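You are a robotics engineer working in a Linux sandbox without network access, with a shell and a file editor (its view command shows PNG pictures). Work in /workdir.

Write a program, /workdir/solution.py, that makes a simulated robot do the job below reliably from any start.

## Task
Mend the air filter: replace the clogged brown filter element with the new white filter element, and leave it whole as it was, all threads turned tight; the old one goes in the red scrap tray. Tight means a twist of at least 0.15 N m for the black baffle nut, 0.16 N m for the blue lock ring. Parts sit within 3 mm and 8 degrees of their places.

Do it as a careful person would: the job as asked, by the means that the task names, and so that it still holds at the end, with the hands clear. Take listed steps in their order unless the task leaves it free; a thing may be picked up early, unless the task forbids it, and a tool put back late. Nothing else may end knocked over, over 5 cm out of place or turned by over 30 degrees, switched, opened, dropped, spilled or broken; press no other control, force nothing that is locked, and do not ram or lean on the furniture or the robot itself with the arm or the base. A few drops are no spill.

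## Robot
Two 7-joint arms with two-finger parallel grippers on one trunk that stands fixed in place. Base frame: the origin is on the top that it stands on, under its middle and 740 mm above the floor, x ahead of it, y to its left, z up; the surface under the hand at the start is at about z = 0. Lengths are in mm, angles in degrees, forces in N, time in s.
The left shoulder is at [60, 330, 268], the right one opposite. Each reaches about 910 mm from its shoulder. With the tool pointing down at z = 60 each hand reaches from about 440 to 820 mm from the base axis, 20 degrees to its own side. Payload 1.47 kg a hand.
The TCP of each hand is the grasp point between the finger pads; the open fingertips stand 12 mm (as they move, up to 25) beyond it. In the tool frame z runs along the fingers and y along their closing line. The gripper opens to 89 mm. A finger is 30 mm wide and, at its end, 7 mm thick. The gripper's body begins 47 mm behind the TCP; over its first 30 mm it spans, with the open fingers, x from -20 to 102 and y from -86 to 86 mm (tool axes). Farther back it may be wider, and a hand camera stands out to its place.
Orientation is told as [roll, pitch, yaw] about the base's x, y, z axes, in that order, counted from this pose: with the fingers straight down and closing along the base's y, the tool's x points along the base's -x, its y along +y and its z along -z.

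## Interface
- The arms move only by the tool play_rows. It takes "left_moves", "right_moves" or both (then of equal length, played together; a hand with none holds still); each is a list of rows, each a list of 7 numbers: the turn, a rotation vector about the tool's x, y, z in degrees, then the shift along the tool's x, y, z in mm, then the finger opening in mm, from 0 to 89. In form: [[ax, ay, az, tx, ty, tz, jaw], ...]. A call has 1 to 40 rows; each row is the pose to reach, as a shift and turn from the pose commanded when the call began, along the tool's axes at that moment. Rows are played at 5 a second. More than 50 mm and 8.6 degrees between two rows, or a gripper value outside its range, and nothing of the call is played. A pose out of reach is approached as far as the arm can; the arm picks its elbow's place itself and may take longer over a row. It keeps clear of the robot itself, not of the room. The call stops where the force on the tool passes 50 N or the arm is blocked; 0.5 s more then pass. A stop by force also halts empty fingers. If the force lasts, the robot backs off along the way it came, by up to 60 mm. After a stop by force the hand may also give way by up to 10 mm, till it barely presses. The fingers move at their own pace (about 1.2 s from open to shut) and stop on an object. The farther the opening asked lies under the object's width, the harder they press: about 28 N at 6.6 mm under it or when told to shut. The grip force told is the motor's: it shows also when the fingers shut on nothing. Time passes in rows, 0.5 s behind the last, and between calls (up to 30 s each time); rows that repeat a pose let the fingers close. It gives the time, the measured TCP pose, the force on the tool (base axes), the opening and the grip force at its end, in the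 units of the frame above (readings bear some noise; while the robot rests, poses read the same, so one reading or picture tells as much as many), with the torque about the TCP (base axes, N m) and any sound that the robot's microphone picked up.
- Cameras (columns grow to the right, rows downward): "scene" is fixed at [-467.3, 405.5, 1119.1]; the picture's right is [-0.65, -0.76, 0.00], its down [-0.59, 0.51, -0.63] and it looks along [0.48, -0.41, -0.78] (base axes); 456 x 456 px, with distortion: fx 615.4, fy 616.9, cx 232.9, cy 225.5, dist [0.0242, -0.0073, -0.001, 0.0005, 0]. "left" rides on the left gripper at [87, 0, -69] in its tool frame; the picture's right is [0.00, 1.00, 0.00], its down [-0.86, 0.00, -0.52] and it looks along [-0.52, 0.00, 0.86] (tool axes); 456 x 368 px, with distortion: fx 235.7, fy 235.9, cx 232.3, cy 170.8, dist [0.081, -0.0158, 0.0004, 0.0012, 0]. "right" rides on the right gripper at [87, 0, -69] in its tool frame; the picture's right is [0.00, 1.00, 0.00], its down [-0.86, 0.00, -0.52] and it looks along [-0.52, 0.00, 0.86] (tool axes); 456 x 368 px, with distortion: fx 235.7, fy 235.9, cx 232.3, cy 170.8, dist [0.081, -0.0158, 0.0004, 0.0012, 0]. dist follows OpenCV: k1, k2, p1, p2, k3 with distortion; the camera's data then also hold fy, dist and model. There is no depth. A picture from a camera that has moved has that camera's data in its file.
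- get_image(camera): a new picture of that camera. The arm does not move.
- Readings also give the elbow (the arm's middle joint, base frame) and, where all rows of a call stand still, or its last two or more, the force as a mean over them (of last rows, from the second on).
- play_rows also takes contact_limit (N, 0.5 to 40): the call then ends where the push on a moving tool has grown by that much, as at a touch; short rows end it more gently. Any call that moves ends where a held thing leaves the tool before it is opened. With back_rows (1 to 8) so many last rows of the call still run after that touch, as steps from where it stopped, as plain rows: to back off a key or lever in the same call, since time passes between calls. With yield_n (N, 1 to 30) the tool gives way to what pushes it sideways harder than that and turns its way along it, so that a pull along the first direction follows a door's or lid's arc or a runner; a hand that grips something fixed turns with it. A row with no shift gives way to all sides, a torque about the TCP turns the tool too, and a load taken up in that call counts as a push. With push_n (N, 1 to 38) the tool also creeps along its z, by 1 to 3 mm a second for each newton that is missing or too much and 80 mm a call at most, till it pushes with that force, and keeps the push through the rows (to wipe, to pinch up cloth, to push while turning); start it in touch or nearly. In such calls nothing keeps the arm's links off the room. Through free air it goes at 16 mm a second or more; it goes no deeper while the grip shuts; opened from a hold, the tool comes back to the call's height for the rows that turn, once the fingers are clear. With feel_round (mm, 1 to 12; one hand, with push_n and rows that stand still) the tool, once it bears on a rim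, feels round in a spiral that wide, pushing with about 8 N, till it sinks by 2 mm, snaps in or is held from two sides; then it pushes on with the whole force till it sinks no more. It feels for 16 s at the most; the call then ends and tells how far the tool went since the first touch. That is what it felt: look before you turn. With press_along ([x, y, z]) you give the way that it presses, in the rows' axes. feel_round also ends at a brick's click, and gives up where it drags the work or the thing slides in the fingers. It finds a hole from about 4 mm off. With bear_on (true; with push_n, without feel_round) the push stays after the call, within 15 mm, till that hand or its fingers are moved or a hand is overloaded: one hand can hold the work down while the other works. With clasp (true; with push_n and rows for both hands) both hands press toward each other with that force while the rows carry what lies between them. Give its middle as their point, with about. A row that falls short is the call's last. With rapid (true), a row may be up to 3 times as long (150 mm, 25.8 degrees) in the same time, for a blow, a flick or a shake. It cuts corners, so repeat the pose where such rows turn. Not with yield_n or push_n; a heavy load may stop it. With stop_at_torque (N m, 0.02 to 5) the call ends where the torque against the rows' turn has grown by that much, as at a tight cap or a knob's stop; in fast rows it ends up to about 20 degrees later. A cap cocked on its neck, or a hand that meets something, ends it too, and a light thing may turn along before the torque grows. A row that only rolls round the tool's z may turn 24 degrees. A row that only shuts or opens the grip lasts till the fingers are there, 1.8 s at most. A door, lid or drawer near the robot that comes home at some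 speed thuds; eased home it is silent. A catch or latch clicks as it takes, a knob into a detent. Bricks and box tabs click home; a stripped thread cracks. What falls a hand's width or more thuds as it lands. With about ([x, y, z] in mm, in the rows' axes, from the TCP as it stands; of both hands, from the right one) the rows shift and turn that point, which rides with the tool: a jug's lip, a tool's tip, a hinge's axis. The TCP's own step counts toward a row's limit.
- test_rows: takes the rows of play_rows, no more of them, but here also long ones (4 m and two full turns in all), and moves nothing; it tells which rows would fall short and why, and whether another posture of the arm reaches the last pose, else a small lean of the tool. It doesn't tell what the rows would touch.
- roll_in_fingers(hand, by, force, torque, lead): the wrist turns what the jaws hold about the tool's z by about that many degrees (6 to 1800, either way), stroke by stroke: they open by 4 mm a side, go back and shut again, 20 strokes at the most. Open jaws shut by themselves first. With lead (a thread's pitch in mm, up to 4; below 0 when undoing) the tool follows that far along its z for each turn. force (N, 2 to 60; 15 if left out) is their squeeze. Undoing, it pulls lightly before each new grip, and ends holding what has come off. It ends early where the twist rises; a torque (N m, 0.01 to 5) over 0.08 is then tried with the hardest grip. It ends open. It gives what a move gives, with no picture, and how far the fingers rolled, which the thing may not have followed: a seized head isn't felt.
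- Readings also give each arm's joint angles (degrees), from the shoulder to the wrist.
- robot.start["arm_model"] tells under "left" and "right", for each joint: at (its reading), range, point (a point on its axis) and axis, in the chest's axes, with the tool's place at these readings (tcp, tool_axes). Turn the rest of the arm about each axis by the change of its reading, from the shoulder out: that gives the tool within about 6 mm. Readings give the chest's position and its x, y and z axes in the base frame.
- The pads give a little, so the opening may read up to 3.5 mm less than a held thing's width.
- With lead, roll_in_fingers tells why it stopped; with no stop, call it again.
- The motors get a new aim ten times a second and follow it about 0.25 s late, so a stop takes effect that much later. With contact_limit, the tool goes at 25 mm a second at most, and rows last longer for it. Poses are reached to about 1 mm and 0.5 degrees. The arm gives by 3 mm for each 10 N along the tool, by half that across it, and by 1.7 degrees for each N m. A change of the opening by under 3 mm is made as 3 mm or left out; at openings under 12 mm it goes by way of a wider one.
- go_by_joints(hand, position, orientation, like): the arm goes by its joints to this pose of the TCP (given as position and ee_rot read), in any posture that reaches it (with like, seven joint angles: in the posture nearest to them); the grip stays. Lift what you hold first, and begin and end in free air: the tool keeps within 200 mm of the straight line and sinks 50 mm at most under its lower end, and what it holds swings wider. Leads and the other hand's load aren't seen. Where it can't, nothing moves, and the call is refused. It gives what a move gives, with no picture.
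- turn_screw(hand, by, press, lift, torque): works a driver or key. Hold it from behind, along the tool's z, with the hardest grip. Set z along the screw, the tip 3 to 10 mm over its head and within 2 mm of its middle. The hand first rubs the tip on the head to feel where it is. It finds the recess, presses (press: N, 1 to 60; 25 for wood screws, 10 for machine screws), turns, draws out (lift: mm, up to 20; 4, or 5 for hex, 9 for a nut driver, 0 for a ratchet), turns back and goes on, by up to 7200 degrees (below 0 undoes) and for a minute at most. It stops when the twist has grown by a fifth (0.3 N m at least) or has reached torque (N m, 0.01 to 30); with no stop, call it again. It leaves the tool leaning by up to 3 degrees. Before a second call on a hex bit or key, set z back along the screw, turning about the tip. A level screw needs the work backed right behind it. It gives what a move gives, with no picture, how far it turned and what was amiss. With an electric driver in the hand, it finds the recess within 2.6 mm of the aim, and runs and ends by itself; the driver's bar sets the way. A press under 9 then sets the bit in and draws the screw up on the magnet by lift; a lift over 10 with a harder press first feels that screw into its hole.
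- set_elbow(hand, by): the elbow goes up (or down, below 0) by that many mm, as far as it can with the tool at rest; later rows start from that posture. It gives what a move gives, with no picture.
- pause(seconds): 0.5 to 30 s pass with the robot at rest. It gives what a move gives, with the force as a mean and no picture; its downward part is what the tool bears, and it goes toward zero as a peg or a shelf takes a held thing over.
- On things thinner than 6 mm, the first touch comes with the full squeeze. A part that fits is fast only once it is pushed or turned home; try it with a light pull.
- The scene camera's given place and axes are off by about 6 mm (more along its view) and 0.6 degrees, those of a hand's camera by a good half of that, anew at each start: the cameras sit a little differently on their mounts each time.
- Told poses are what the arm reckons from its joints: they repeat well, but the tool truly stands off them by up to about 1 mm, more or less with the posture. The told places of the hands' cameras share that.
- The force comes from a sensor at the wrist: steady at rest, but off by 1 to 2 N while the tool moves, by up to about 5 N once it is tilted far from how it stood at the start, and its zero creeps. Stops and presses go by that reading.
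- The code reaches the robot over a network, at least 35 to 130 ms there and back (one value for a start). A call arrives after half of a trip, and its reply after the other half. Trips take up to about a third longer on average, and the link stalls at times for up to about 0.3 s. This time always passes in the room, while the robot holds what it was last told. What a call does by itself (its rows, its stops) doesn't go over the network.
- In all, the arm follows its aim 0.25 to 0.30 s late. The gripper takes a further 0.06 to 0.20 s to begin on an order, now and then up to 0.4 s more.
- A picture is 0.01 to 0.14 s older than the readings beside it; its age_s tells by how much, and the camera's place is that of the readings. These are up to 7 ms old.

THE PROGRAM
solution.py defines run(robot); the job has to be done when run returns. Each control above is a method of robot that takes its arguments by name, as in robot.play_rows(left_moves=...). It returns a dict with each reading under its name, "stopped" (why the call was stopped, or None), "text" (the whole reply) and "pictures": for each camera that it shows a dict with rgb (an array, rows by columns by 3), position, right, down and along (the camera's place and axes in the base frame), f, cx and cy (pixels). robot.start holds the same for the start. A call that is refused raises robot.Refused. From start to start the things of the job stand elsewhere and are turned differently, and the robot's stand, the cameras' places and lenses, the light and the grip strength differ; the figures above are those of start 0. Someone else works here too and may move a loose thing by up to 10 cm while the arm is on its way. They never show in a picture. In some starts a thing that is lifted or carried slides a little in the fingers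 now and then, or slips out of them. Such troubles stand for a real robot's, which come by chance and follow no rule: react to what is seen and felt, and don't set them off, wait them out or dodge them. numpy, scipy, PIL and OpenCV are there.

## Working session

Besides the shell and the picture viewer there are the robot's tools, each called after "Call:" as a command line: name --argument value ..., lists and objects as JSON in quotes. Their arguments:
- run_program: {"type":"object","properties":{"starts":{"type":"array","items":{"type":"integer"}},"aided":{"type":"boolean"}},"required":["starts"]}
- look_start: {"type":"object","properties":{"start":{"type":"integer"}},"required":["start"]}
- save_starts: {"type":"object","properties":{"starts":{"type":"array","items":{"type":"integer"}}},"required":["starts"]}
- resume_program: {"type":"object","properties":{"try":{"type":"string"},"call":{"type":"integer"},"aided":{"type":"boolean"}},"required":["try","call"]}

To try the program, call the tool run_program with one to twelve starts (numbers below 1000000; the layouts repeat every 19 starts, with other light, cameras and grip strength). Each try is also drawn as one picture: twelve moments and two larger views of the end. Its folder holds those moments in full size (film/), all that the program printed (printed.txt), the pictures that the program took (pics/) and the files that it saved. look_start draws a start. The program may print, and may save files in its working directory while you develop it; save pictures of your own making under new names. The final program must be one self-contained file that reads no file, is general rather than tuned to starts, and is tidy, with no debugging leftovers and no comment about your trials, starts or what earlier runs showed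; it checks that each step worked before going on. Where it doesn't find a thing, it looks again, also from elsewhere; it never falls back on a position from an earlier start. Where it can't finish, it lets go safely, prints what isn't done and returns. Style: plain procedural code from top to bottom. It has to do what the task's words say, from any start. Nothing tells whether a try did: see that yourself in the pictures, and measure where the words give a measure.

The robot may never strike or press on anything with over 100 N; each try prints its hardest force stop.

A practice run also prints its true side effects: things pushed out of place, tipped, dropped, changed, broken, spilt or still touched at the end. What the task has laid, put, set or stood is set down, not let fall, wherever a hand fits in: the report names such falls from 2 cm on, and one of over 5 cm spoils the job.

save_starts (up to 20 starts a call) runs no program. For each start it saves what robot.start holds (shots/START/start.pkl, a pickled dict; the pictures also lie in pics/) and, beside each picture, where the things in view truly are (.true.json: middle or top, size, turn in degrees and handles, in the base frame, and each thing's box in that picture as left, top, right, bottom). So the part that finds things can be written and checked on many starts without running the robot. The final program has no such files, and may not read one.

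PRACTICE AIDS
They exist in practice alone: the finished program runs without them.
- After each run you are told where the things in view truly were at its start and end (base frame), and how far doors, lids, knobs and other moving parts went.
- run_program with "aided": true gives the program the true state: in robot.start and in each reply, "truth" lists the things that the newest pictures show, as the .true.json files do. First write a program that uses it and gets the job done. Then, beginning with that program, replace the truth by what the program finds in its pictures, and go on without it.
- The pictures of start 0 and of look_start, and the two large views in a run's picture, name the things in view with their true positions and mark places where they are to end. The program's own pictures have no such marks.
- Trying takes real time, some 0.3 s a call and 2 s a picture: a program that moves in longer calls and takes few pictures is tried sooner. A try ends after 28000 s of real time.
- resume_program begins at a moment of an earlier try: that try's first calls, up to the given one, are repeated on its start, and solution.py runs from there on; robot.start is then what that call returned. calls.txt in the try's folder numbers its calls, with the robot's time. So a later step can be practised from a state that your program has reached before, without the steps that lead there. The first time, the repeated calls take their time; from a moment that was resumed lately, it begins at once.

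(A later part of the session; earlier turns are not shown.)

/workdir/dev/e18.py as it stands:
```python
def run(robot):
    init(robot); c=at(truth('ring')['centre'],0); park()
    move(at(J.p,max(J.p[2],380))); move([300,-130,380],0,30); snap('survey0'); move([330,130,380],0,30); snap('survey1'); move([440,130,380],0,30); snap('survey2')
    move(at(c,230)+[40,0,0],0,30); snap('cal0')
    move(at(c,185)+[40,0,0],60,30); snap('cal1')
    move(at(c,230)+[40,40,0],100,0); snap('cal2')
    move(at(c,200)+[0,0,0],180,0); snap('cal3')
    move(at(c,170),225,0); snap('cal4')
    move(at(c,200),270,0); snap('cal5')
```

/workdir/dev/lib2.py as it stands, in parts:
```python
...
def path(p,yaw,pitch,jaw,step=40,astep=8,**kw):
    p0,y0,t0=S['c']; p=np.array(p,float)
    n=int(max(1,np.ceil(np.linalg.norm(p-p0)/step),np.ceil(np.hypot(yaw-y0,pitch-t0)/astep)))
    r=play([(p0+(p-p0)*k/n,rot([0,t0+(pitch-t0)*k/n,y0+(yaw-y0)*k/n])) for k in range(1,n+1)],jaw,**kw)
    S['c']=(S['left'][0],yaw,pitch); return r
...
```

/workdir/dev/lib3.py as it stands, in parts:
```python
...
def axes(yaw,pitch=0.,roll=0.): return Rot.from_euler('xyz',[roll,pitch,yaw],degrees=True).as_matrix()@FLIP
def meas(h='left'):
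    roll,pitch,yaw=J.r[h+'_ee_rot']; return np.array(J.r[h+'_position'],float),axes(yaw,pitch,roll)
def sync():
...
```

Call:
run_program --starts '[29,30,31,32,33,34,35,36,37]' --aided true

```text
start 29: the program ran to its end; ended at 28 s after 21 calls; force stops 0; side effects: none; picture: runs/023_start29/film.png
truly, at the start (base frame, mm): new white filter element middle [288.0, -147.0, 18.0], turned 170.0 degrees; clear filter bowl middle [190.0, -170.0, 95.0], turned -90.0 degrees; grey bowl guard middle [190.0, -170.0, 90.0], turned -90.0 degrees; black baffle nut middle [190.0, -170.0, 95.0], turned -90.0 degrees; blue lock ring middle [190.0, -170.0, 61.0], turned -90.0 degrees; scrap top [349.0, 218.0, 4.0], turned -97.0 degrees; leaflet middle [460.0, -203.0, 133.0], turned -98.0 degrees; red scrap tray middle [349.0, 218.0, 18.0], turned -97.0 degrees
truly, at the end (base frame, mm): new white filter element middle [288.0, -147.0, 18.0], turned 170.0 degrees; clear filter bowl middle [190.0, -170.0, 95.0], turned -90.0 degrees; grey bowl guard middle [190.0, -170.0, 90.0], turned -90.0 degrees; black baffle nut middle [190.0, -170.0, 95.0], turned -90.0 degrees; blue lock ring middle [190.0, -170.0, 61.0], turned -90.0 degrees; clogged brown filter element middle [190.0, -170.0, 70.0], turned -90.0 degrees; scrap top [349.0, 218.0, 4.0], turned -97.0 degrees; leaflet middle [460.0, -203.0, 133.0], turned -98.0 degrees
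park [ -82.16 -866.43  207.52] [-144.3, 13.7, 38.7, 110.1, 2.5, 50.0, 88.4]

start 30: the program ran to its end; ended at 29 s after 21 calls; force stops 0; side effects: none; picture: runs/023_start30/film.png
truly, at the start (base frame, mm): new white filter element middle [374.0, 116.0, 18.0], turned 0.0 degrees; clear filter bowl middle [190.0, -170.0, 95.0], turned -90.0 degrees; grey bowl guard middle [190.0, -170.0, 90.0], turned -90.0 degrees; black baffle nut middle [190.0, -170.0, 95.0], turned -90.0 degrees; blue lock ring middle [190.0, -170.0, 61.0], turned -90.0 degrees; scrap top [156.0, 73.0, 4.0], turned 47.0 degrees; leaflet middle [499.0, -178.0, 133.0], turned -97.0 degrees; red scrap tray middle [156.0, 73.0, 18.0], turned 47.0 degrees; foam crash pad middle [530.0, 350.0, 10.0], turned -89.0 degrees
truly, at the end (base frame, mm): new white filter element middle [374.0, 116.0, 18.0], turned 0.0 degrees; clear filter bowl middle [190.0, -170.0, 95.0], turned -90.0 degrees; grey bowl guard middle [190.0, -170.0, 90.0], turned -90.0 degrees; black baffle nut middle [190.0, -170.0, 95.0], turned -90.0 degrees; blue lock ring middle [190.0, -170.0, 61.0], turned -90.0 degrees; clogged brown filter element middle [190.0, -170.0, 70.0], turned -90.0 degrees; scrap top [156.0, 73.0, 4.0], turned 47.0 degrees; red scrap tray middle [156.0, 73.0, 18.0], turned 47.0 degrees; leaflet middle [499.0, -178.0, 133.0], turned -97.0 degrees
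park [ -82.25 -866.78  207.64] [-145.0, 13.8, 39.4, 110.0, 2.4, 50.0, 88.6]

start 31: the program ran to its end; ended at 29 s after 21 calls; force stops 0; side effects: none; picture: runs/023_start31/film.png
truly, at the start (base frame, mm): new white filter element middle [177.0, -54.0, 18.0], turned -115.0 degrees; clear filter bowl middle [190.0, -170.0, 95.0], turned -90.0 degrees; grey bowl guard middle [190.0, -170.0, 90.0], turned -90.0 degrees; black baffle nut middle [190.0, -170.0, 95.0], turned -90.0 degrees; blue lock ring middle [190.0, -170.0, 61.0], turned -90.0 degrees; clogged brown filter element middle [190.0, -170.0, 70.0], turned -90.0 degrees; scrap top [427.0, 127.0, 4.0], turned -132.0 degrees; leaflet middle [496.0, -306.0, 133.0], turned -73.0 degrees; red scrap tray middle [427.0, 127.0, 18.0], turned -132.0 degrees
truly, at the end (base frame, mm): new white filter element middle [177.0, -54.0, 18.0], turned -115.0 degrees; clear filter bowl middle [190.0, -170.0, 95.0], turned -90.0 degrees; grey bowl guard middle [190.0, -170.0, 90.0], turned -90.0 degrees; black baffle nut middle [190.0, -170.0, 95.0], turned -90.0 degrees; blue lock ring middle [190.0, -170.0, 61.0], turned -90.0 degrees; clogged brown filter element middle [190.0, -170.0, 70.0], turned -90.0 degrees; scrap top [427.0, 127.0, 4.0], turned -132.0 degrees; leaflet middle [496.0, -306.0, 133.0], turned -73.0 degrees; red scrap tray middle [427.0, 127.0, 18.0], turned -132.0 degrees
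park [ -81.95 -866.92  207.64] [-144.4, 13.9, 38.8, 109.7, 2.4, 50.2, 88.4]

start 32: the program ran to its end; ended at 25 s after 21 calls; force stops 0; side effects: none; picture: runs/023_start32/film.png
truly, at the start (base frame, mm): new white filter element middle [264.0, -67.0, 18.0], turned 43.0 degrees; clear filter bowl middle [190.0, -170.0, 95.0], turned -90.0 degrees; grey bowl guard middle [190.0, -170.0, 90.0], turned -90.0 degrees; black baffle nut middle [190.0, -170.0, 95.0], turned -90.0 degrees; blue lock ring middle [190.0, -170.0, 61.0], turned -90.0 degrees; scrap top [195.0, 94.0, 4.0], turned -11.0 degrees; leaflet middle [453.0, -212.0, 133.0], turned -100.0 degrees; red scrap tray middle [195.0, 94.0, 18.0], turned -11.0 degrees
truly, at the end (base frame, mm): new white filter element middle [264.0, -67.0, 18.0], turned 43.0 degrees; clear filter bowl middle [190.0, -170.0, 95.0], turned -90.0 degrees; grey bowl guard middle [190.0, -170.0, 90.0], turned -90.0 degrees; black baffle nut middle [190.0, -170.0, 95.0], turned -90.0 degrees; blue lock ring middle [190.0, -170.0, 61.0], turned -90.0 degrees; clogged brown filter element middle [190.0, -170.0, 70.0], turned -90.0 degrees; scrap top [195.0, 94.0, 4.0], turned -11.0 degrees; leaflet middle [453.0, -212.0, 133.0], turned -100.0 degrees; red scrap tray middle [195.0, 94.0, 18.0], turned -11.0 degrees
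park [ -82.07 -866.53  207.43] [-144.4, 13.8, 38.8, 109.9, 2.7, 50.1, 88.1]

start 33: the program ran to its end; ended at 31 s after 21 calls; force stops 0; side effects: none; picture: runs/023_start33/film.png
truly, at the start (base frame, mm): new white filter element middle [268.0, -11.0, 18.0], turned 74.0 degrees; clear filter bowl middle [140.0, -170.0, 95.0], turned -90.0 degrees; grey bowl guard middle [140.0, -170.0, 90.0], turned -90.0 degrees; black baffle nut middle [140.0, -170.0, 95.0], turned -90.0 degrees; blue lock ring middle [140.0, -170.0, 61.0], turned -90.0 degrees; clogged brown filter element middle [140.0, -170.0, 70.0], turned -90.0 degrees; scrap top [335.0, 234.0, 4.0], turned -101.0 degrees; leaflet middle [410.0, -290.0, 133.0], turned -70.0 degrees; red scrap tray middle [335.0, 234.0, 18.0], turned -101.0 degrees
truly, at the end (base frame, mm): new white filter element middle [268.0, -11.0, 18.0], turned 74.0 degrees; clear filter bowl middle [140.0, -170.0, 95.0], turned -90.0 degrees; grey bowl guard middle [140.0, -170.0, 90.0], turned -90.0 degrees; black baffle nut middle [140.0, -170.0, 95.0], turned -90.0 degrees; blue lock ring middle [140.0, -170.0, 61.0], turned -90.0 degrees; clogged brown filter element middle [140.0, -170.0, 70.0], turned -90.0 degrees; scrap top [335.0, 234.0, 4.0], turned -101.0 degrees; leaflet middle [410.0, -290.0, 133.0], turned -70.0 degrees
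park [ -81.92 -866.55  207.48] [-144.9, 13.6, 39.2, 110.3, 3.0, 49.9, 87.9]
!! t 16.1 p [434.5, 129.5, 376.8] [0.3, 30.7, -0.1] F [0.0, -0.4, -0.9] T [0.07, 0.04, -0.01] w 88.8 0.0 stopped in row 4 (left hand): the arm was blocked (hand on something outside); the commanded pose is now the m the left wrist leant on something, up to 55 N / hardest press of base, trunk or arm so far: 52 N / stops so far: 1
.. t 19.2 p [181.0, -171.6, 229.1] [0.0, 29.8, 0.0] F [0.0, -0.6, -0.5] T [0.08, 0.01, -0.03] w 88.8 0.0  the left wrist leant on something, up to 31 N / hardest press of base, trunk or arm so far: 52 N / stops so far: 1
.. t 21.5 p [181.8, -170.6, 184.7] [-0.3, 30.0, 59.7] F [0.0, 0.6, -0.8] T [-0.15, 0.01, 0.01] w 88.8 0.0  hardest press of base, trunk or arm so far: 52 N / stops so far: 1
.. t 23.8 p [181.4, -130.5, 229.7] [-0.3, 0.2, 100.1] F [0.1, 0.0, -0.2] T [0.01, 0.01, 0.01] w 88.8 0.1  hardest press of base, trunk or arm so far: 52 N / stops so far: 1
.. t 26.5 p [141.2, -171.2, 199.2] [-0.1, 0.3, -179.8] F [0.1, 0.0, 0.1] T [0.0, 0.01, 0.0] w 88.8 0.0  hardest press of base, trunk or arm so far: 52 N / stops so far: 1
.. t 28.7 p [141.3, -170.8, 169.2] [0.2, 0.0, -135.0] F [0.2, 0.4, 0.3] T [-0.04, 0.02, -0.01] w 88.8 0.0  hardest press of base, trunk or arm so far: 52 N / stops so far: 1
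.. t 30.6 p [140.9, -170.6, 199.1] [0.2, -0.2, -90.0] F [0.1, 0.1, -0.2] T [-0.02, 0.02, 0.0] w 88.8 0.1  hardest press of base, trunk or arm so far: 52 N / stops so far: 1

start 34: the program ran to its end; ended at 30 s after 21 calls; force stops 0; side effects: none; picture: runs/023_start34/film.png
truly, at the start (base frame, mm): new white filter element middle [269.0, 12.0, 18.0], turned 89.0 degrees; clear filter bowl middle [190.0, -220.0, 95.0], turned -90.0 degrees; grey bowl guard middle [190.0, -220.0, 90.0], turned -90.0 degrees; black baffle nut middle [190.0, -220.0, 95.0], turned -90.0 degrees; blue lock ring middle [190.0, -220.0, 61.0], turned -90.0 degrees; scrap top [411.0, 148.0, 4.0], turned -120.0 degrees; leaflet middle [486.0, -172.0, 133.0], turned -92.0 degrees; red scrap tray middle [411.0, 148.0, 18.0], turned -120.0 degrees
truly, at the end (base frame, mm): clear filter bowl middle [190.0, -220.0, 95.0], turned -90.0 degrees; grey bowl guard middle [190.0, -220.0, 90.0], turned -90.0 degrees; black baffle nut middle [190.0, -220.0, 95.0], turned -90.0 degrees; blue lock ring middle [190.0, -220.0, 61.0], turned -90.0 degrees; clogged brown filter element middle [190.0, -220.0, 70.0], turned -90.0 degrees; leaflet middle [486.0, -172.0, 133.0], turned -92.0 degrees
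park [ -81.91 -866.38  207.55] [-144.1, 13.8, 38.5, 109.8, 2.6, 50.4, 88.3]

start 35: the program ran to its end; ended at 25 s after 21 calls; force stops 0; side effects: none; picture: runs/023_start35/film.png
truly, at the start (base frame, mm): new white filter element middle [331.0, -57.0, 18.0], turned 66.0 degrees; clear filter bowl middle [190.0, -220.0, 95.0], turned -90.0 degrees; grey bowl guard middle [190.0, -220.0, 90.0], turned -90.0 degrees; black baffle nut middle [190.0, -220.0, 95.0], turned -90.0 degrees; blue lock ring middle [190.0, -220.0, 61.0], turned -90.0 degrees; scrap top [497.0, 78.0, 4.0], turned -141.0 degrees; leaflet middle [506.0, -260.0, 133.0], turned -96.0 degrees; red scrap tray middle [497.0, 78.0, 18.0], turned -141.0 degrees
truly, at the end (base frame, mm): new white filter element middle [331.0, -57.0, 18.0], turned 66.0 degrees; clear filter bowl middle [190.0, -220.0, 95.0], turned -90.0 degrees; grey bowl guard middle [190.0, -220.0, 90.0], turned -90.0 degrees; black baffle nut middle [190.0, -220.0, 95.0], turned -90.0 degrees; blue lock ring middle [190.0, -220.0, 61.0], turned -90.0 degrees; clogged brown filter element middle [190.0, -220.0, 70.0], turned -90.0 degrees; scrap top [497.0, 78.0, 4.0], turned -141.0 degrees; leaflet middle [506.0, -260.0, 133.0], turned -96.0 degrees
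park [ -82.19 -866.72  207.41] [-144.5, 14.1, 38.9, 109.6, 2.6, 50.5, 88.0]

start 36: the program ran to its end; ended at 25 s after 21 calls; force stops 0; side effects: none; picture: runs/023_start36/film.png
truly, at the start (base frame, mm): new white filter element middle [230.0, -298.0, 18.0], turned -30.0 degrees; clear filter bowl middle [140.0, -220.0, 95.0], turned -90.0 degrees; grey bowl guard middle [140.0, -220.0, 90.0], turned -90.0 degrees; black baffle nut middle [140.0, -220.0, 95.0], turned -90.0 degrees; blue lock ring middle [140.0, -220.0, 61.0], turned -90.0 degrees; scrap top [279.0, 141.0, 4.0], turned -128.0 degrees; leaflet middle [447.0, -198.0, 133.0], turned -92.0 degrees; red scrap tray middle [279.0, 141.0, 18.0], turned -128.0 degrees
truly, at the end (base frame, mm): new white filter element middle [230.0, -298.0, 18.0], turned -30.0 degrees; clear filter bowl middle [140.0, -220.0, 95.0], turned -90.0 degrees; grey bowl guard middle [140.0, -220.0, 90.0], turned -90.0 degrees; black baffle nut middle [140.0, -220.0, 95.0], turned -90.0 degrees; blue lock ring middle [140.0, -220.0, 61.0], turned -90.0 degrees; clogged brown filter element middle [140.0, -220.0, 70.0], turned -90.0 degrees; leaflet middle [447.0, -198.0, 133.0], turned -92.0 degrees; red scrap tray middle [279.0, 141.0, 18.0], turned -128.0 degrees
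park [ -82.21 -866.53  207.45] [-144.6, 13.8, 39.0, 109.9, 2.5, 50.2, 88.3]
!! t 10.8 p [431.0, 130.4, 379.1] [0.0, 30.2, -0.2] F [-0.6, -0.2, 0.5] T [0.04, -0.1, -0.03] w 88.8 0.1 stopped in row 4 (left hand): the arm was blocked (hand on something outside); the commanded pose is now the m the left wrist leant on something, up to 63 N / stops so far: 1
.. t 14.3 p [180.2, -220.1, 229.9] [0.1, 30.2, -0.1] F [-0.1, -0.2, 0.4] T [0.02, -0.06, -0.02] w 88.8 0.1  the left wrist leant on something, up to 15 N / stops so far: 1
.. t 16.5 p [180.3, -220.2, 185.2] [-0.2, 30.1, 60.0] F [0.0, 0.0, 0.5] T [0.05, -0.02, -0.02] w 88.8 0.1  stops so far: 1
.. t 18.7 p [180.4, -180.1, 230.5] [0.0, 0.1, 99.8] F [-0.1, 0.0, 0.0] T [0.01, -0.02, -0.01] w 88.8 0.0  stops so far: 1
!! t 20.6 p [157.9, -202.1, 213.8] [-0.1, -0.1, 144.1] F [0.3, -0.1, 0.0] T [0.02, 0.05, 0.0] w 88.8 0.1  left hand out of reach, approached as far as the arm can: row 6 (row 6: the arm would meet the other arm; short by 3.0 mm and 4.0 degrees) / stops so far: 1
!! t 21.4 p [158.0, -201.9, 214.0] [0.0, -0.1, 144.0] F [0.3, -0.2, 0.1] T [0.03, 0.06, 0.0] w 88.8 0.1  left hand out of reach, approached as far as the arm can: row 1 (row 1: the arm would meet the other arm; short by 5.0 mm and 7.0 degrees) / stops so far: 1
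.. t 25.4 p [140.2, -220.3, 199.2] [0.0, 0.0, -90.1] F [0.1, 0.0, -0.1] T [0.01, 0.01, 0.01] w 88.8 0.0  stops so far: 1

start 37: the program ran to its end; ended at 29 s after 21 calls; force stops 0; side effects: none; picture: runs/023_start37/film.png
truly, at the start (base frame, mm): new white filter element middle [239.0, -55.0, 18.0], turned 147.0 degrees; clear filter bowl middle [190.0, -170.0, 95.0], turned -90.0 degrees; grey bowl guard middle [190.0, -170.0, 90.0], turned -90.0 degrees; black baffle nut middle [190.0, -170.0, 95.0], turned -90.0 degrees; blue lock ring middle [190.0, -170.0, 61.0], turned -90.0 degrees; scrap top [434.0, 83.0, 4.0], turned -71.0 degrees; red scrap tray middle [434.0, 83.0, 18.0], turned -71.0 degrees; leaflet middle [497.0, -247.0, 133.0], turned -98.0 degrees
truly, at the end (base frame, mm): new white filter element middle [239.0, -55.0, 18.0], turned 147.0 degrees; clear filter bowl middle [190.0, -170.0, 95.0], turned -90.0 degrees; grey bowl guard middle [190.0, -170.0, 90.0], turned -90.0 degrees; black baffle nut middle [190.0, -170.0, 95.0], turned -90.0 degrees; blue lock ring middle [190.0, -170.0, 61.0], turned -90.0 degrees; clogged brown filter element middle [190.0, -170.0, 70.0], turned -90.0 degrees; scrap top [434.0, 83.0, 4.0], turned -71.0 degrees; leaflet middle [497.0, -247.0, 133.0], turned -98.0 degrees; red scrap tray middle [434.0, 83.0, 18.0], turned -71.0 degrees
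park [ -82.08 -866.68  207.53] [-144.8, 13.9, 39.0, 109.9, 2.7, 50.1, 87.9]
```

View /tmp/m.png

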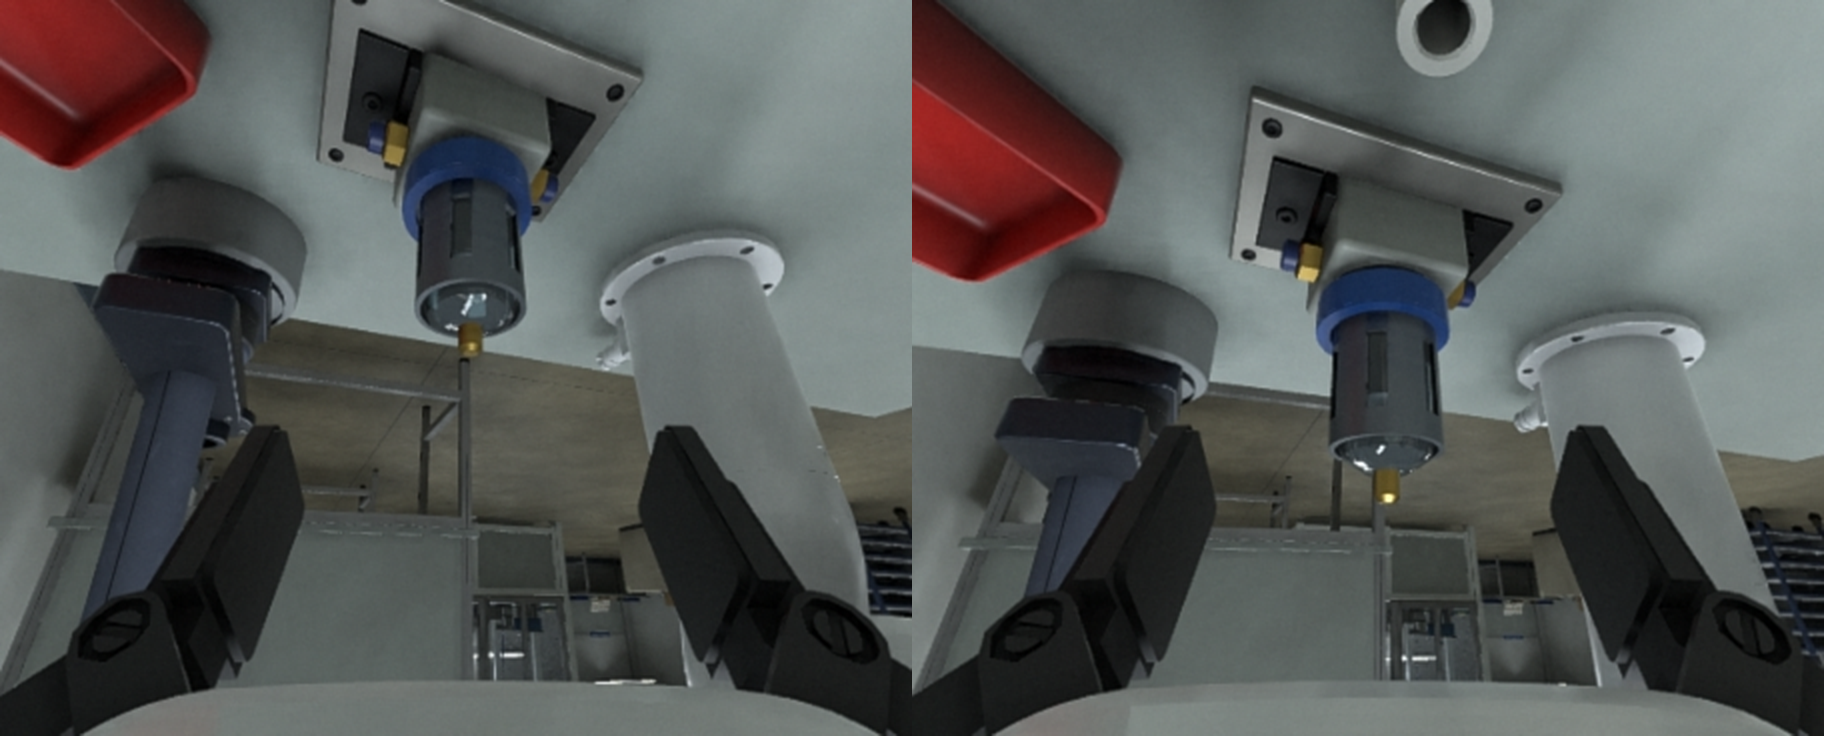

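```bash
cd /workdir; cat > dev/vis.py <<'E'
import cv2
import numpy as np
from types import SimpleNamespace as Record
from scipy.ndimage import map_coordinates
from scipy.optimize import least_squares
from scipy.spatial.transform import Rotation

UP = np.array([0.0, 0.0, 1.0])

def unit(v):
    return v / (np.linalg.norm(v, axis=-1, keepdims=True) + 1e-9)

def make_view(picture):
    rgb = picture["rgb"].astype(np.float32)
    smooth = cv2.GaussianBlur(rgb, (0, 0), 0.8)
    log = np.log(smooth + 25)
    red, green, blue = np.moveaxis(log, 2, 0)
    tones = np.dstack([log.mean(2), 1.2 * (red - blue), 1.2 * (green - (red + blue) / 2)])
    slope = [cv2.Sobel(tones, cv2.CV_32F, dx, 1 - dx) / 8 for dx in (1, 0)]
    return Record(rgb=smooth, slope=np.stack(slope, 2),
        told_eye=np.array(picture["position"], float),
        told_axes=np.column_stack([picture[k] for k in ("right", "down", "along")]),
        matrix=np.array([[picture["f"], 0, picture["cx"]], [0, picture.get("fy", picture["f"]), picture["cy"]], [0, 0, 1]]),
        dist=np.array(picture.get("dist", np.zeros(5)), float))

def mount_view(view, mount):
    view.eye = view.told_eye + view.told_axes @ mount[:3]
    view.axes = view.told_axes @ Rotation.from_rotvec(mount[3:], degrees=True).as_matrix()
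    return view

def project(view, points):
    local = (points - view.eye) @ view.axes
    x, y = np.moveaxis(np.clip(local[..., :2] / np.maximum(local[..., 2:], 1), -1.3, 1.3), -1, 0)
    k1, k2, p1, p2, k3 = view.dist
    r2 = x * x + y * y
    gain = 1 + r2 * (k1 + r2 * (k2 + r2 * k3))
    bent = np.stack([x * gain + 2 * p1 * x * y + p2 * (r2 + 2 * x * x), y * gain + 2 * p2 * x * y + p1 * (r2 + 2 * y * y)], -1)
    return bent * np.diag(view.matrix)[:2] + view.matrix[:2, 2]

def back_project(view, pixels, height):
    flat = cv2.undistortPoints(np.reshape(pixels, (-1, 1, 2)).astype(float), view.matrix, view.dist)[:, 0]
    rays = np.column_stack([flat, np.ones(len(flat))]) @ view.axes.T
    return view.eye + rays * ((height - view.eye[2]) / np.minimum(rays[:, 2:], -0.05))

def sample(image, pixels):
    flat = pixels.reshape(-1, pixels.shape[-2], 2).astype(np.float32)
    return cv2.remap(image, flat, None, cv2.INTER_LINEAR, borderValue=0).reshape(pixels.shape[:-1] + image.shape[2:])

def edge_strength(view, pixels, normals):
    along_x, along_y = sample(view.slope[:, :, 0], pixels), sample(view.slope[:, :, 1], pixels)
    nx, ny = normals[..., :1], normals[..., 1:]
    across = np.linalg.norm(along_x * nx + along_y * ny, axis=-1)
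    along = np.linalg.norm(along_x * ny - along_y * nx, axis=-1)
    return across, along

def outline(shape, foot, axis, eye):
    """visible edge points and their tangents"""
    eye = eye - foot
    side = unit(eye - axis * (eye @ axis) + [1e-3, 2e-3, 0] - axis * (axis @ [1e-3, 2e-3, 0]))
    frame = np.array([side, np.cross(axis, side), axis])
    eye = frame @ eye
    points, tangents = [], []
    for z, r in shape.circles:
        a = np.linspace(0, 2 * np.pi, int(16 + 2.2 * r), endpoint=False)
        points.append(np.column_stack([r * np.cos(a), r * np.sin(a), np.full(len(a), z)]))
        tangents.append(np.column_stack([-np.sin(a), np.cos(a), 0 * a]))
    for (z0, r0), (z1, r1) in zip(shape.outer, shape.outer[1:]):
        if z1 - z0 < 0.5: continue
        lean = (r1 - r0) / (z1 - z0)
        cos = (r0 + lean * (eye[2] - z0)) / max(eye[0], 1e-3)
        if abs(cos) < 1:
            count = int(np.hypot(z1 - z0, r1 - r0) / 3) + 1
            z = z0 + (z1 - z0) * (np.arange(count) + 0.5) / count
            for sin in np.array([-1, 1]) * np.sqrt(1 - cos * cos):
                r = r0 + lean * (z - z0)
                points.append(np.column_stack([r * cos, r * sin, z]))
                tangents.append(np.tile(unit(np.array([lean * cos, lean * sin, 1])), (count, 1)))
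    points, tangents = np.vstack(points), np.vstack(tangents)
    probes = points + unit(eye - points) * np.arange(1.0, 90, 1.5)[:, None, None]
    radius, z = np.hypot(probes[..., 0], probes[..., 1]), probes[..., 2]
    outer = np.interp(z, *np.transpose(shape.outer), left=0, right=0)
    inner = np.interp(z, *np.transpose(shape.inner))
    seen = ~((radius < outer - 0.15) & (radius > inner + 0.15)).any(0)
    return points[seen] @ frame + foot, tangents[seen] @ frame

def image_normals(view, points, tangents):
    step = unit(project(view, points + 0.3 * tangents) - project(view, points))
    return step[:, ::-1] * [1, -1]

def edge_score(view, points, tangents, shifts):
    across, along = edge_strength(view, project(view, points + shifts[:, None]), image_normals(view, points, tangents))
    clean = np.maximum(across - along, 0)
    return (clean / (clean + 0.025)).mean(1)

def match_edges(view, points, tangents, reach):
    pixels, normals = project(view, points), image_normals(view, points, tangents)
    steps = np.arange(-reach, reach + 0.01, 0.25)
    across, along = edge_strength(view, pixels + steps[:, None, None] * normals, normals)
    best = across.argmax(0)
    top = across.max(0)
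    crest = np.maximum(across - 0.8 * top, 0)
    offset = (crest * steps[:, None]).sum(0) / (crest.sum(0) + 1e-9)
    clean = np.maximum(top - along[best, np.arange(len(best))], 0)
    weight = clean / (clean + 0.03) * (best > 0) * (best < len(steps) - 1)
    return pixels + offset[:, None] * normals, normals, weight

def shape(outer, inner, circles): return Record(outer=outer, inner=inner, circles=circles)
PAIR = shape([(0, 29), (16.3, 29), (16.4, 22.5), (66, 22.5)], [(0, 20.25)], [(0, 29), (16.3, 29), (66, 22.5), (66, 20.25)])
E
cat > dev/ov.py <<'E'
import sys,pickle,glob,numpy as np,cv2
sys.path.insert(0,'/workdir/dev')
from PIL import Image
import vis
np.set_printoptions(precision=2,suppress=True,linewidth=200)
def load(f):
    d=pickle.load(open(glob.glob(f)[0],'rb')); v=vis.mount_view(vis.make_view(d['pic']),np.zeros(6)); v.raw=d['pic']['rgb']; v.truth=d['truth']; v.r=d['r']; return v
def tr(v,name):
    for t in v.truth:
        if name in t['name']: return t
def overlay(v,pts,sc=4,half=60,centre=None):
    px=vis.project(v,pts); c=(px.mean(0) if centre is None else np.array(centre)).astype(int)
    im=Image.fromarray(v.raw).crop((c[0]-half,c[1]-half,c[0]+half,c[1]+half)).point(lambda x:int(255*(x/255)**0.7)).resize((2*half*sc,2*half*sc),Image.BICUBIC)
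    a=np.array(im)
    for p in (px-c+half+.5)*sc-.5: cv2.circle(a,tuple(int(round(x)) for x in p),1,(255,0,0),-1)
    return a
def sheet(ims,cols,out='/tmp/m.png'):
    h=max(i.shape[0] for i in ims); w=max(i.shape[1] for i in ims); W=np.zeros((h*((len(ims)+cols-1)//cols),w*cols,3),np.uint8)
    for k,i in enumerate(ims): W[k//cols*h:k//cols*h+i.shape[0],k%cols*w:k%cols*w+i.shape[1]]=i
    Image.fromarray(W).save(out)
E
cat > dev/t1.py <<'E'
from ov import *
from vis import *
def grid(r,s):
    g=np.arange(-r,r+1e-6,s); return np.array([(x,y,0) for x in g for y in g])
def calibrate(views,c):
    matches=[]
    for v in views:
        pts,tan=outline(PAIR,c,UP,v.eye); sh=grid(12,1.); sc=edge_score(v,pts,tan,sh); s=sh[sc.argmax()]
        matches.append((pts-c,*match_edges(v,pts+s,tan,2.)))
    x=np.zeros(8)
    for it in range(3):
        def res(x):
            out=[x[:3]/4*.5,x[3:6]/.4*.5]
            for v,(pts,target,n,w) in zip(views,matches):
                mount_view(v,x[:6]); out.append(((project(v,pts+c+[x[6],x[7],0])-target)*n).sum(1)*w)
            return np.concatenate(out)
        f=least_squares(res,x,loss='soft_l1',f_scale=.4); x=f.x; r=res(x)
        matches=[]; sc=[]
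        for v in views:
            cc=c+[x[6],x[7],0]; pts,tan=outline(PAIR,cc,UP,v.eye); matches.append((pts-cc,*match_edges(v,pts,tan,1.75))); sc.append(edge_score(v,pts,tan,np.zeros((1,3)))[0])
    return x,r.std(),np.array(sc)
if __name__=='__main__':
    ims=[]; M={}
    for d in sorted(glob.glob('/workdir/runs/02[23]_start*')):
        views=[load(f) for f in sorted(glob.glob(d+'/*cal?.pkl'))]
        c=np.array(tr(views[0],'ring')['centre'][:2]+[53.])
        x,r,sc=calibrate(views,c); print(d[-7:],x,round(r,2),sc); M[d]=x
        if d[-2:] in ('19','25'): ims+=[overlay(v,outline(PAIR,c+[x[6],x[7],0],UP,v.eye)[0],sc=4,half=56) for v in (views[0],views[1],views[3],views[4])]
    sheet(ims,4); pickle.dump(M,open('/tmp/mounts.pkl','wb'))
E
cd dev; time python t1.py
```

```text
start19 [-0.27 -4.2   0.31  0.44  0.16 -0.41 -0.12 -0.73] 0.38 [0.79 0.82 0.8  0.78 0.76 0.8 ]
start20 [-1.12  2.33  1.1   0.26  0.22 -0.18  0.59  0.42] 0.37 [0.77 0.85 0.8  0.83 0.72 0.8 ]
start21 [ 0.06  1.87  0.35 -0.35 -0.19  0.    0.01  0.22] 0.39 [0.77 0.81 0.8  0.74 0.76 0.75]
start22 [-1.99 -2.24 -5.63 -0.29  0.12  0.51 -0.07  0.44] 0.35 [0.76 0.82 0.81 0.76 0.73 0.79]
start23 [ 5.62  1.92  2.76 -0.31  0.35 -0.11 -0.12 -0.48] 0.39 [0.78 0.84 0.8  0.76 0.77 0.79]
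start24 [ 3.5  -0.84 -0.82 -0.14  0.17 -0.08  0.35  0.43] 0.41 [0.77 0.81 0.78 0.73 0.76 0.8 ]
start25 [-1.65 -0.56 -5.73 -0.04  0.52 -0.42  0.12  0.43] 0.4 [0.76 0.82 0.79 0.79 0.75 0.8 ]
start26 [-2.64  0.72 -3.28  0.12 -0.36 -0.05 -0.29 -0.4 ] 0.4 [0.77 0.81 0.79 0.78 0.73 0.79]
start27 [ 1.36  2.66 -3.86 -0.63  0.39 -0.63 -0.69 -0.63] 0.34 [0.78 0.86 0.82 0.8  0.79 0.81]
start28 [-1.85 -2.85 -4.63 -0.23 -0.22  0.18  0.58 -0.55] 0.41 [0.72 0.81 0.78 0.73 0.77 0.79]
start29 [ 1.08  2.03  0.41 -0.27  0.81 -0.23  0.9   0.05] 0.38 [0.76 0.82 0.8  0.74 0.75 0.8 ]
start30 [-1.12 -0.35 -1.55  0.11  0.21  0.02 -1.37  0.86] 0.38 [0.76 0.82 0.8  0.73 0.75 0.8 ]
start31 [-0.26  0.65 -1.82 -0.01  0.11  0.04 -0.56  0.49] 0.36 [0.78 0.82 0.81 0.75 0.77 0.82]
start32 [ 1.41  0.78  1.53  0.02 -0.06 -0.03 -0.55 -0.01] 0.39 [0.74 0.81 0.8  0.77 0.79 0.81]
start33 [-3.13  0.07  0.67  0.01 -0.53  0.2  -0.41 -0.25] 0.44 [0.75 0.79 0.77 0.75 0.73 0.78]
start34 [ 1.3  -0.18 -2.03 -0.48 -0.06 -0.02 -1.25 -0.08] 0.36 [0.76 0.82 0.8  0.76 0.74 0.77]
start35 [-1.7   1.92  3.04 -0.7   0.06 -0.76  0.19 -0.7 ] 0.37 [0.8  0.82 0.8  0.77 0.79 0.81]
start36 [ 0.1  -1.24  3.83 -0.   -0.06 -0.53 -0.48  0.13] 0.37 [0.78 0.83 0.81 0.75 0.76 0.79]
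start37 [-2.38 -3.28 -0.89  0.35 -0.51  0.16 -0.64 -0.74] 0.37 [0.77 0.82 0.79 0.75 0.73 0.79]
real	0m8.081s
user	0m12.077s
sys	0m0.313s
```

View /tmp/m.png

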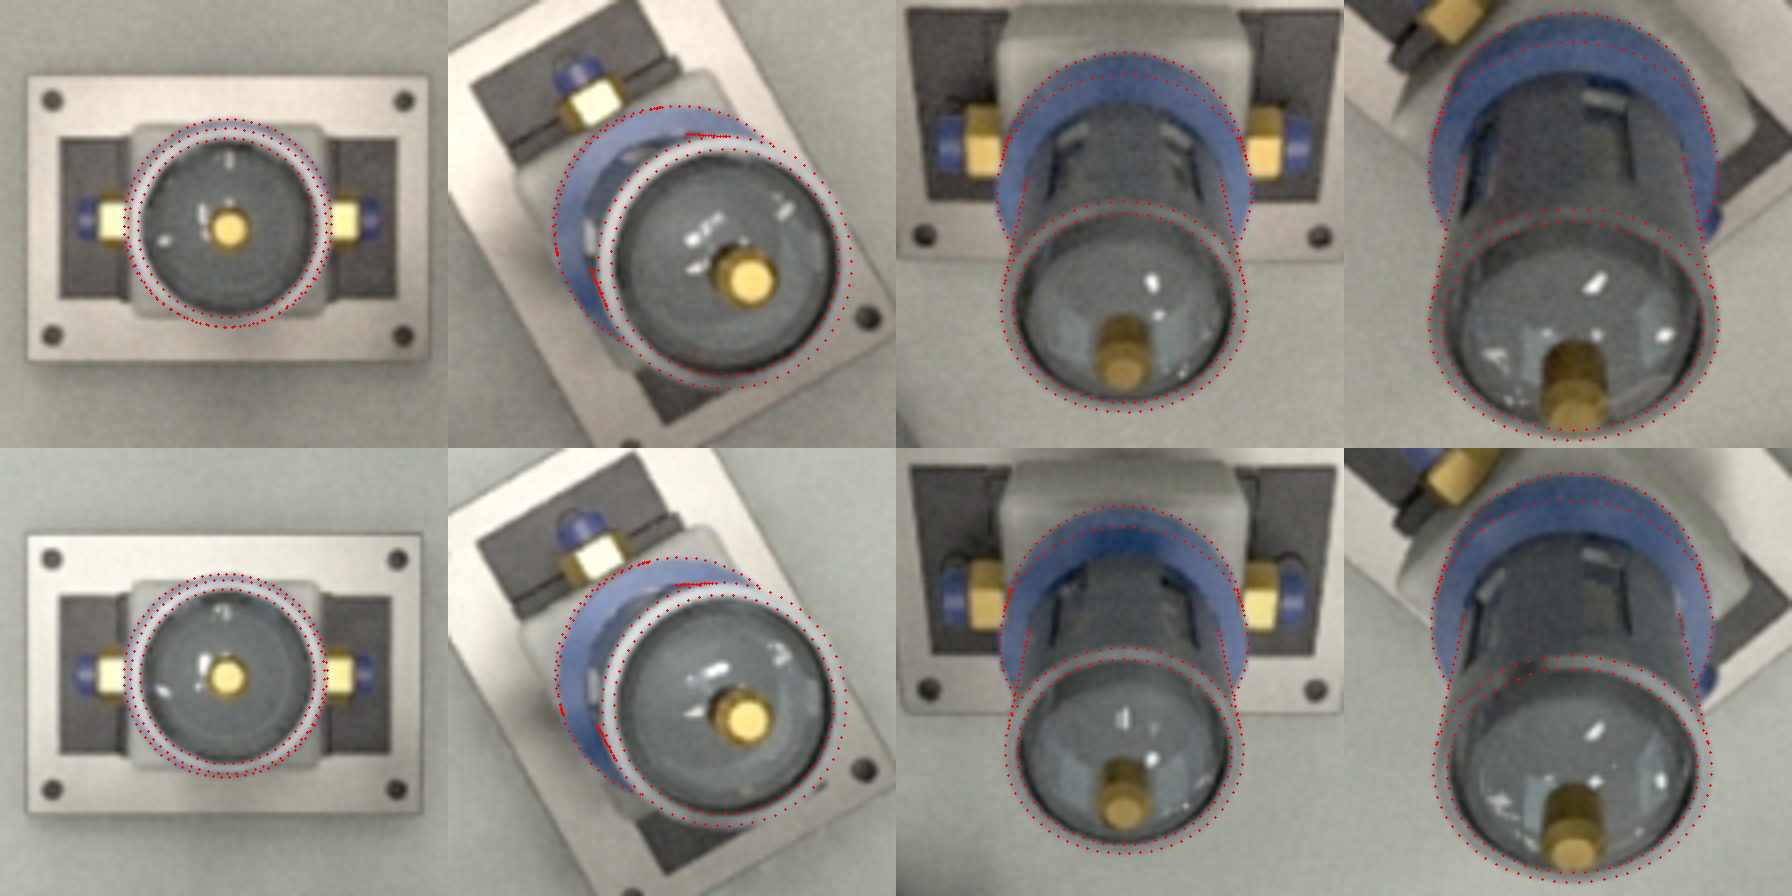

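```bash
cd /workdir/dev; cat > t2.py <<'E'
from ov import *
from vis import *
M=pickle.load(open('/tmp/mounts.pkl','rb'))
def bare_table(v):
    slope=np.linalg.norm(cv2.GaussianBlur(v.slope.reshape(*v.slope.shape[:2],6),(0,0),1.0),axis=2)
    smooth=(slope<max(0.011,2.5*np.median(slope))).astype(np.uint8)
    k=cv2.getStructuringElement(cv2.MORPH_ELLIPSE,(9,9))
    n,lab,st,_=cv2.connectedComponentsWithStats(cv2.erode(smooth,k))
    return cv2.dilate((lab==1+st[1:,4].argmax()).astype(np.uint8),cv2.getStructuringElement(cv2.MORPH_ELLIPSE,(13,13)))>0,np.median(slope)
ims=[]
for d in sorted(M)[:16]:
    v=load(d+'/*survey%d.pkl'%(len(ims)%2)); b,med=bare_table(v); print(d[-2:],round(med,4),np.median(v.rgb[b],0))
    a=v.raw.copy(); a[b]=a[b]*.6+np.array([0,80,0]); ims.append(a)
sheet(ims,4)
E
python t2.py
```

```text
19 0.0088 [117.3  115.3  102.73]
20 0.0064 [159.15 154.32 133.8 ]
21 0.0057 [137.32 136.93 133.19]
22 0.0093 [134.39 136.43 124.7 ]
23 0.0063 [132.07 139.52 129.16]
24 0.0091 [111.25 142.21 150.38]
25 0.0064 [155.48 159.17 146.26]
26 0.0085 [114.56 112.83  99.28]
27 0.0063 [116.79 123.12 122.83]
28 0.0073 [156.44 162.28 151.94]
29 0.0048 [158.57 156.58 135.27]
30 0.0052 [136.06 141.82 129.99]
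31 0.0067 [121.83 125.75 117.13]
32 0.0052 [148.04 142.05 125.97]
33 0.0064 [140.98 146.76 136.36]
34 0.0096 [123.13 133.93 132.99]
```

View /tmp/m.png

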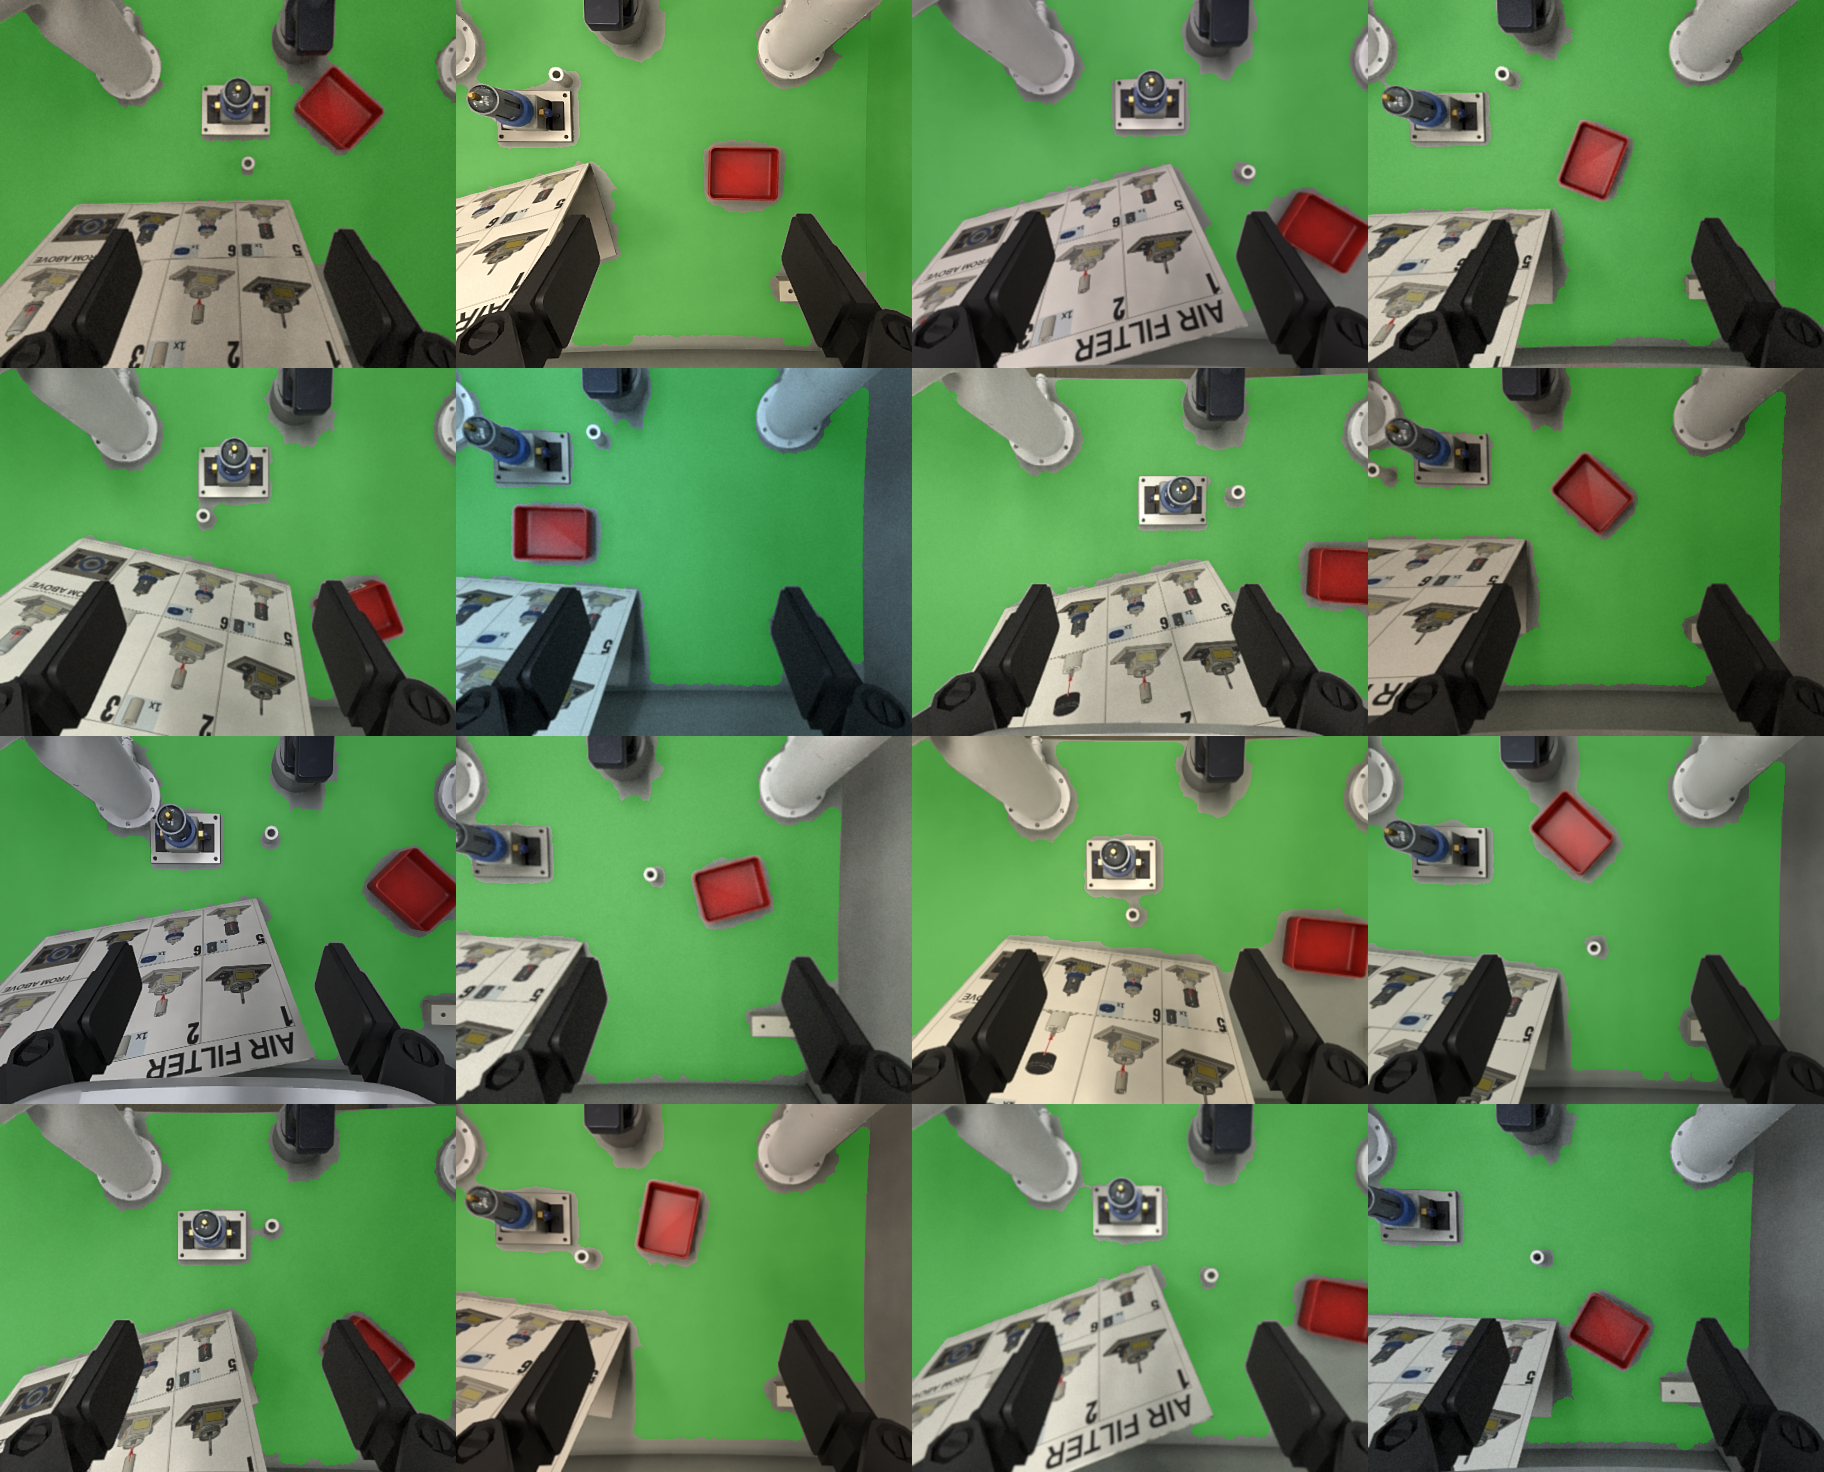

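```bash
cd /workdir; sed -i "s/move(\[440,130,380\],0,30); snap('survey2')/move([300,110,330],0,0); snap('survey2')/" dev/e18.py; cat dev/lib3.py dev/e18.py > solution.py
```

```text
(no output)
```

Call:
run_program --starts '[3,0]' --aided true

```text
start 3: the program ran to its end; ended at 23 s after 21 calls; force stops 0; side effects: none; picture: runs/024_start3/film.png
truly, at the start (base frame, mm): new white filter element middle [117.0, -51.0, 18.0], turned -118.0 degrees; clear filter bowl middle [190.0, -170.0, 95.0], turned -90.0 degrees; grey bowl guard middle [190.0, -170.0, 90.0], turned -90.0 degrees; black baffle nut middle [190.0, -170.0, 95.0], turned -90.0 degrees; blue lock ring middle [190.0, -170.0, 61.0], turned -90.0 degrees; clogged brown filter element middle [190.0, -170.0, 70.0], turned -90.0 degrees; scrap top [279.0, 116.0, 4.0], turned 158.0 degrees; leaflet middle [474.0, -180.0, 133.0], turned -89.0 degrees; red scrap tray middle [279.0, 116.0, 18.0], turned 158.0 degrees
truly, at the end (base frame, mm): new white filter element middle [117.0, -51.0, 18.0], turned -118.0 degrees; clear filter bowl middle [190.0, -170.0, 95.0], turned -90.0 degrees; grey bowl guard middle [190.0, -170.0, 90.0], turned -90.0 degrees; black baffle nut middle [190.0, -170.0, 95.0], turned -90.0 degrees; blue lock ring middle [190.0, -170.0, 61.0], turned -90.0 degrees; clogged brown filter element middle [190.0, -170.0, 70.0], turned -90.0 degrees; leaflet middle [474.0, -180.0, 133.0], turned -89.0 degrees; red scrap tray middle [279.0, 116.0, 18.0], turned 158.0 degrees
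park [ -82.25 -866.5   207.51] [-144.8, 14.0, 39.1, 109.8, 2.7, 50.3, 87.9]

start 0: the program ran to its end; ended at 24 s after 21 calls; force stops 0; side effects: none; picture: runs/024_start0/film.png
truly, at the start (base frame, mm): new white filter element middle [247.0, -98.0, 18.0], turned -4.0 degrees; clear filter bowl middle [140.0, -120.0, 95.0], turned -90.0 degrees; grey bowl guard middle [140.0, -120.0, 90.0], turned -90.0 degrees; black baffle nut middle [140.0, -120.0, 95.0], turned -90.0 degrees; blue lock ring middle [140.0, -120.0, 61.0], turned -90.0 degrees; scrap top [144.0, 73.0, 4.0], turned -132.0 degrees; leaflet middle [420.0, -219.0, 133.0], turned -89.0 degrees; red scrap tray middle [144.0, 73.0, 18.0], turned -132.0 degrees
truly, at the end (base frame, mm): new white filter element middle [247.0, -98.0, 18.0], turned -4.0 degrees; clear filter bowl middle [140.0, -120.0, 95.0], turned -90.0 degrees; grey bowl guard middle [140.0, -120.0, 90.0], turned -90.0 degrees; black baffle nut middle [140.0, -120.0, 95.0], turned -90.0 degrees; blue lock ring middle [140.0, -120.0, 61.0], turned -90.0 degrees; clogged brown filter element middle [140.0, -120.0, 70.0], turned -90.0 degrees; scrap top [144.0, 73.0, 4.0], turned -132.0 degrees; red scrap tray middle [144.0, 73.0, 18.0], turned -132.0 degrees; leaflet middle [420.0, -219.0, 133.0], turned -89.0 degrees
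park [ -82.17 -866.53  207.38] [-144.8, 13.8, 39.3, 110.1, 2.4, 50.0, 88.6]
```

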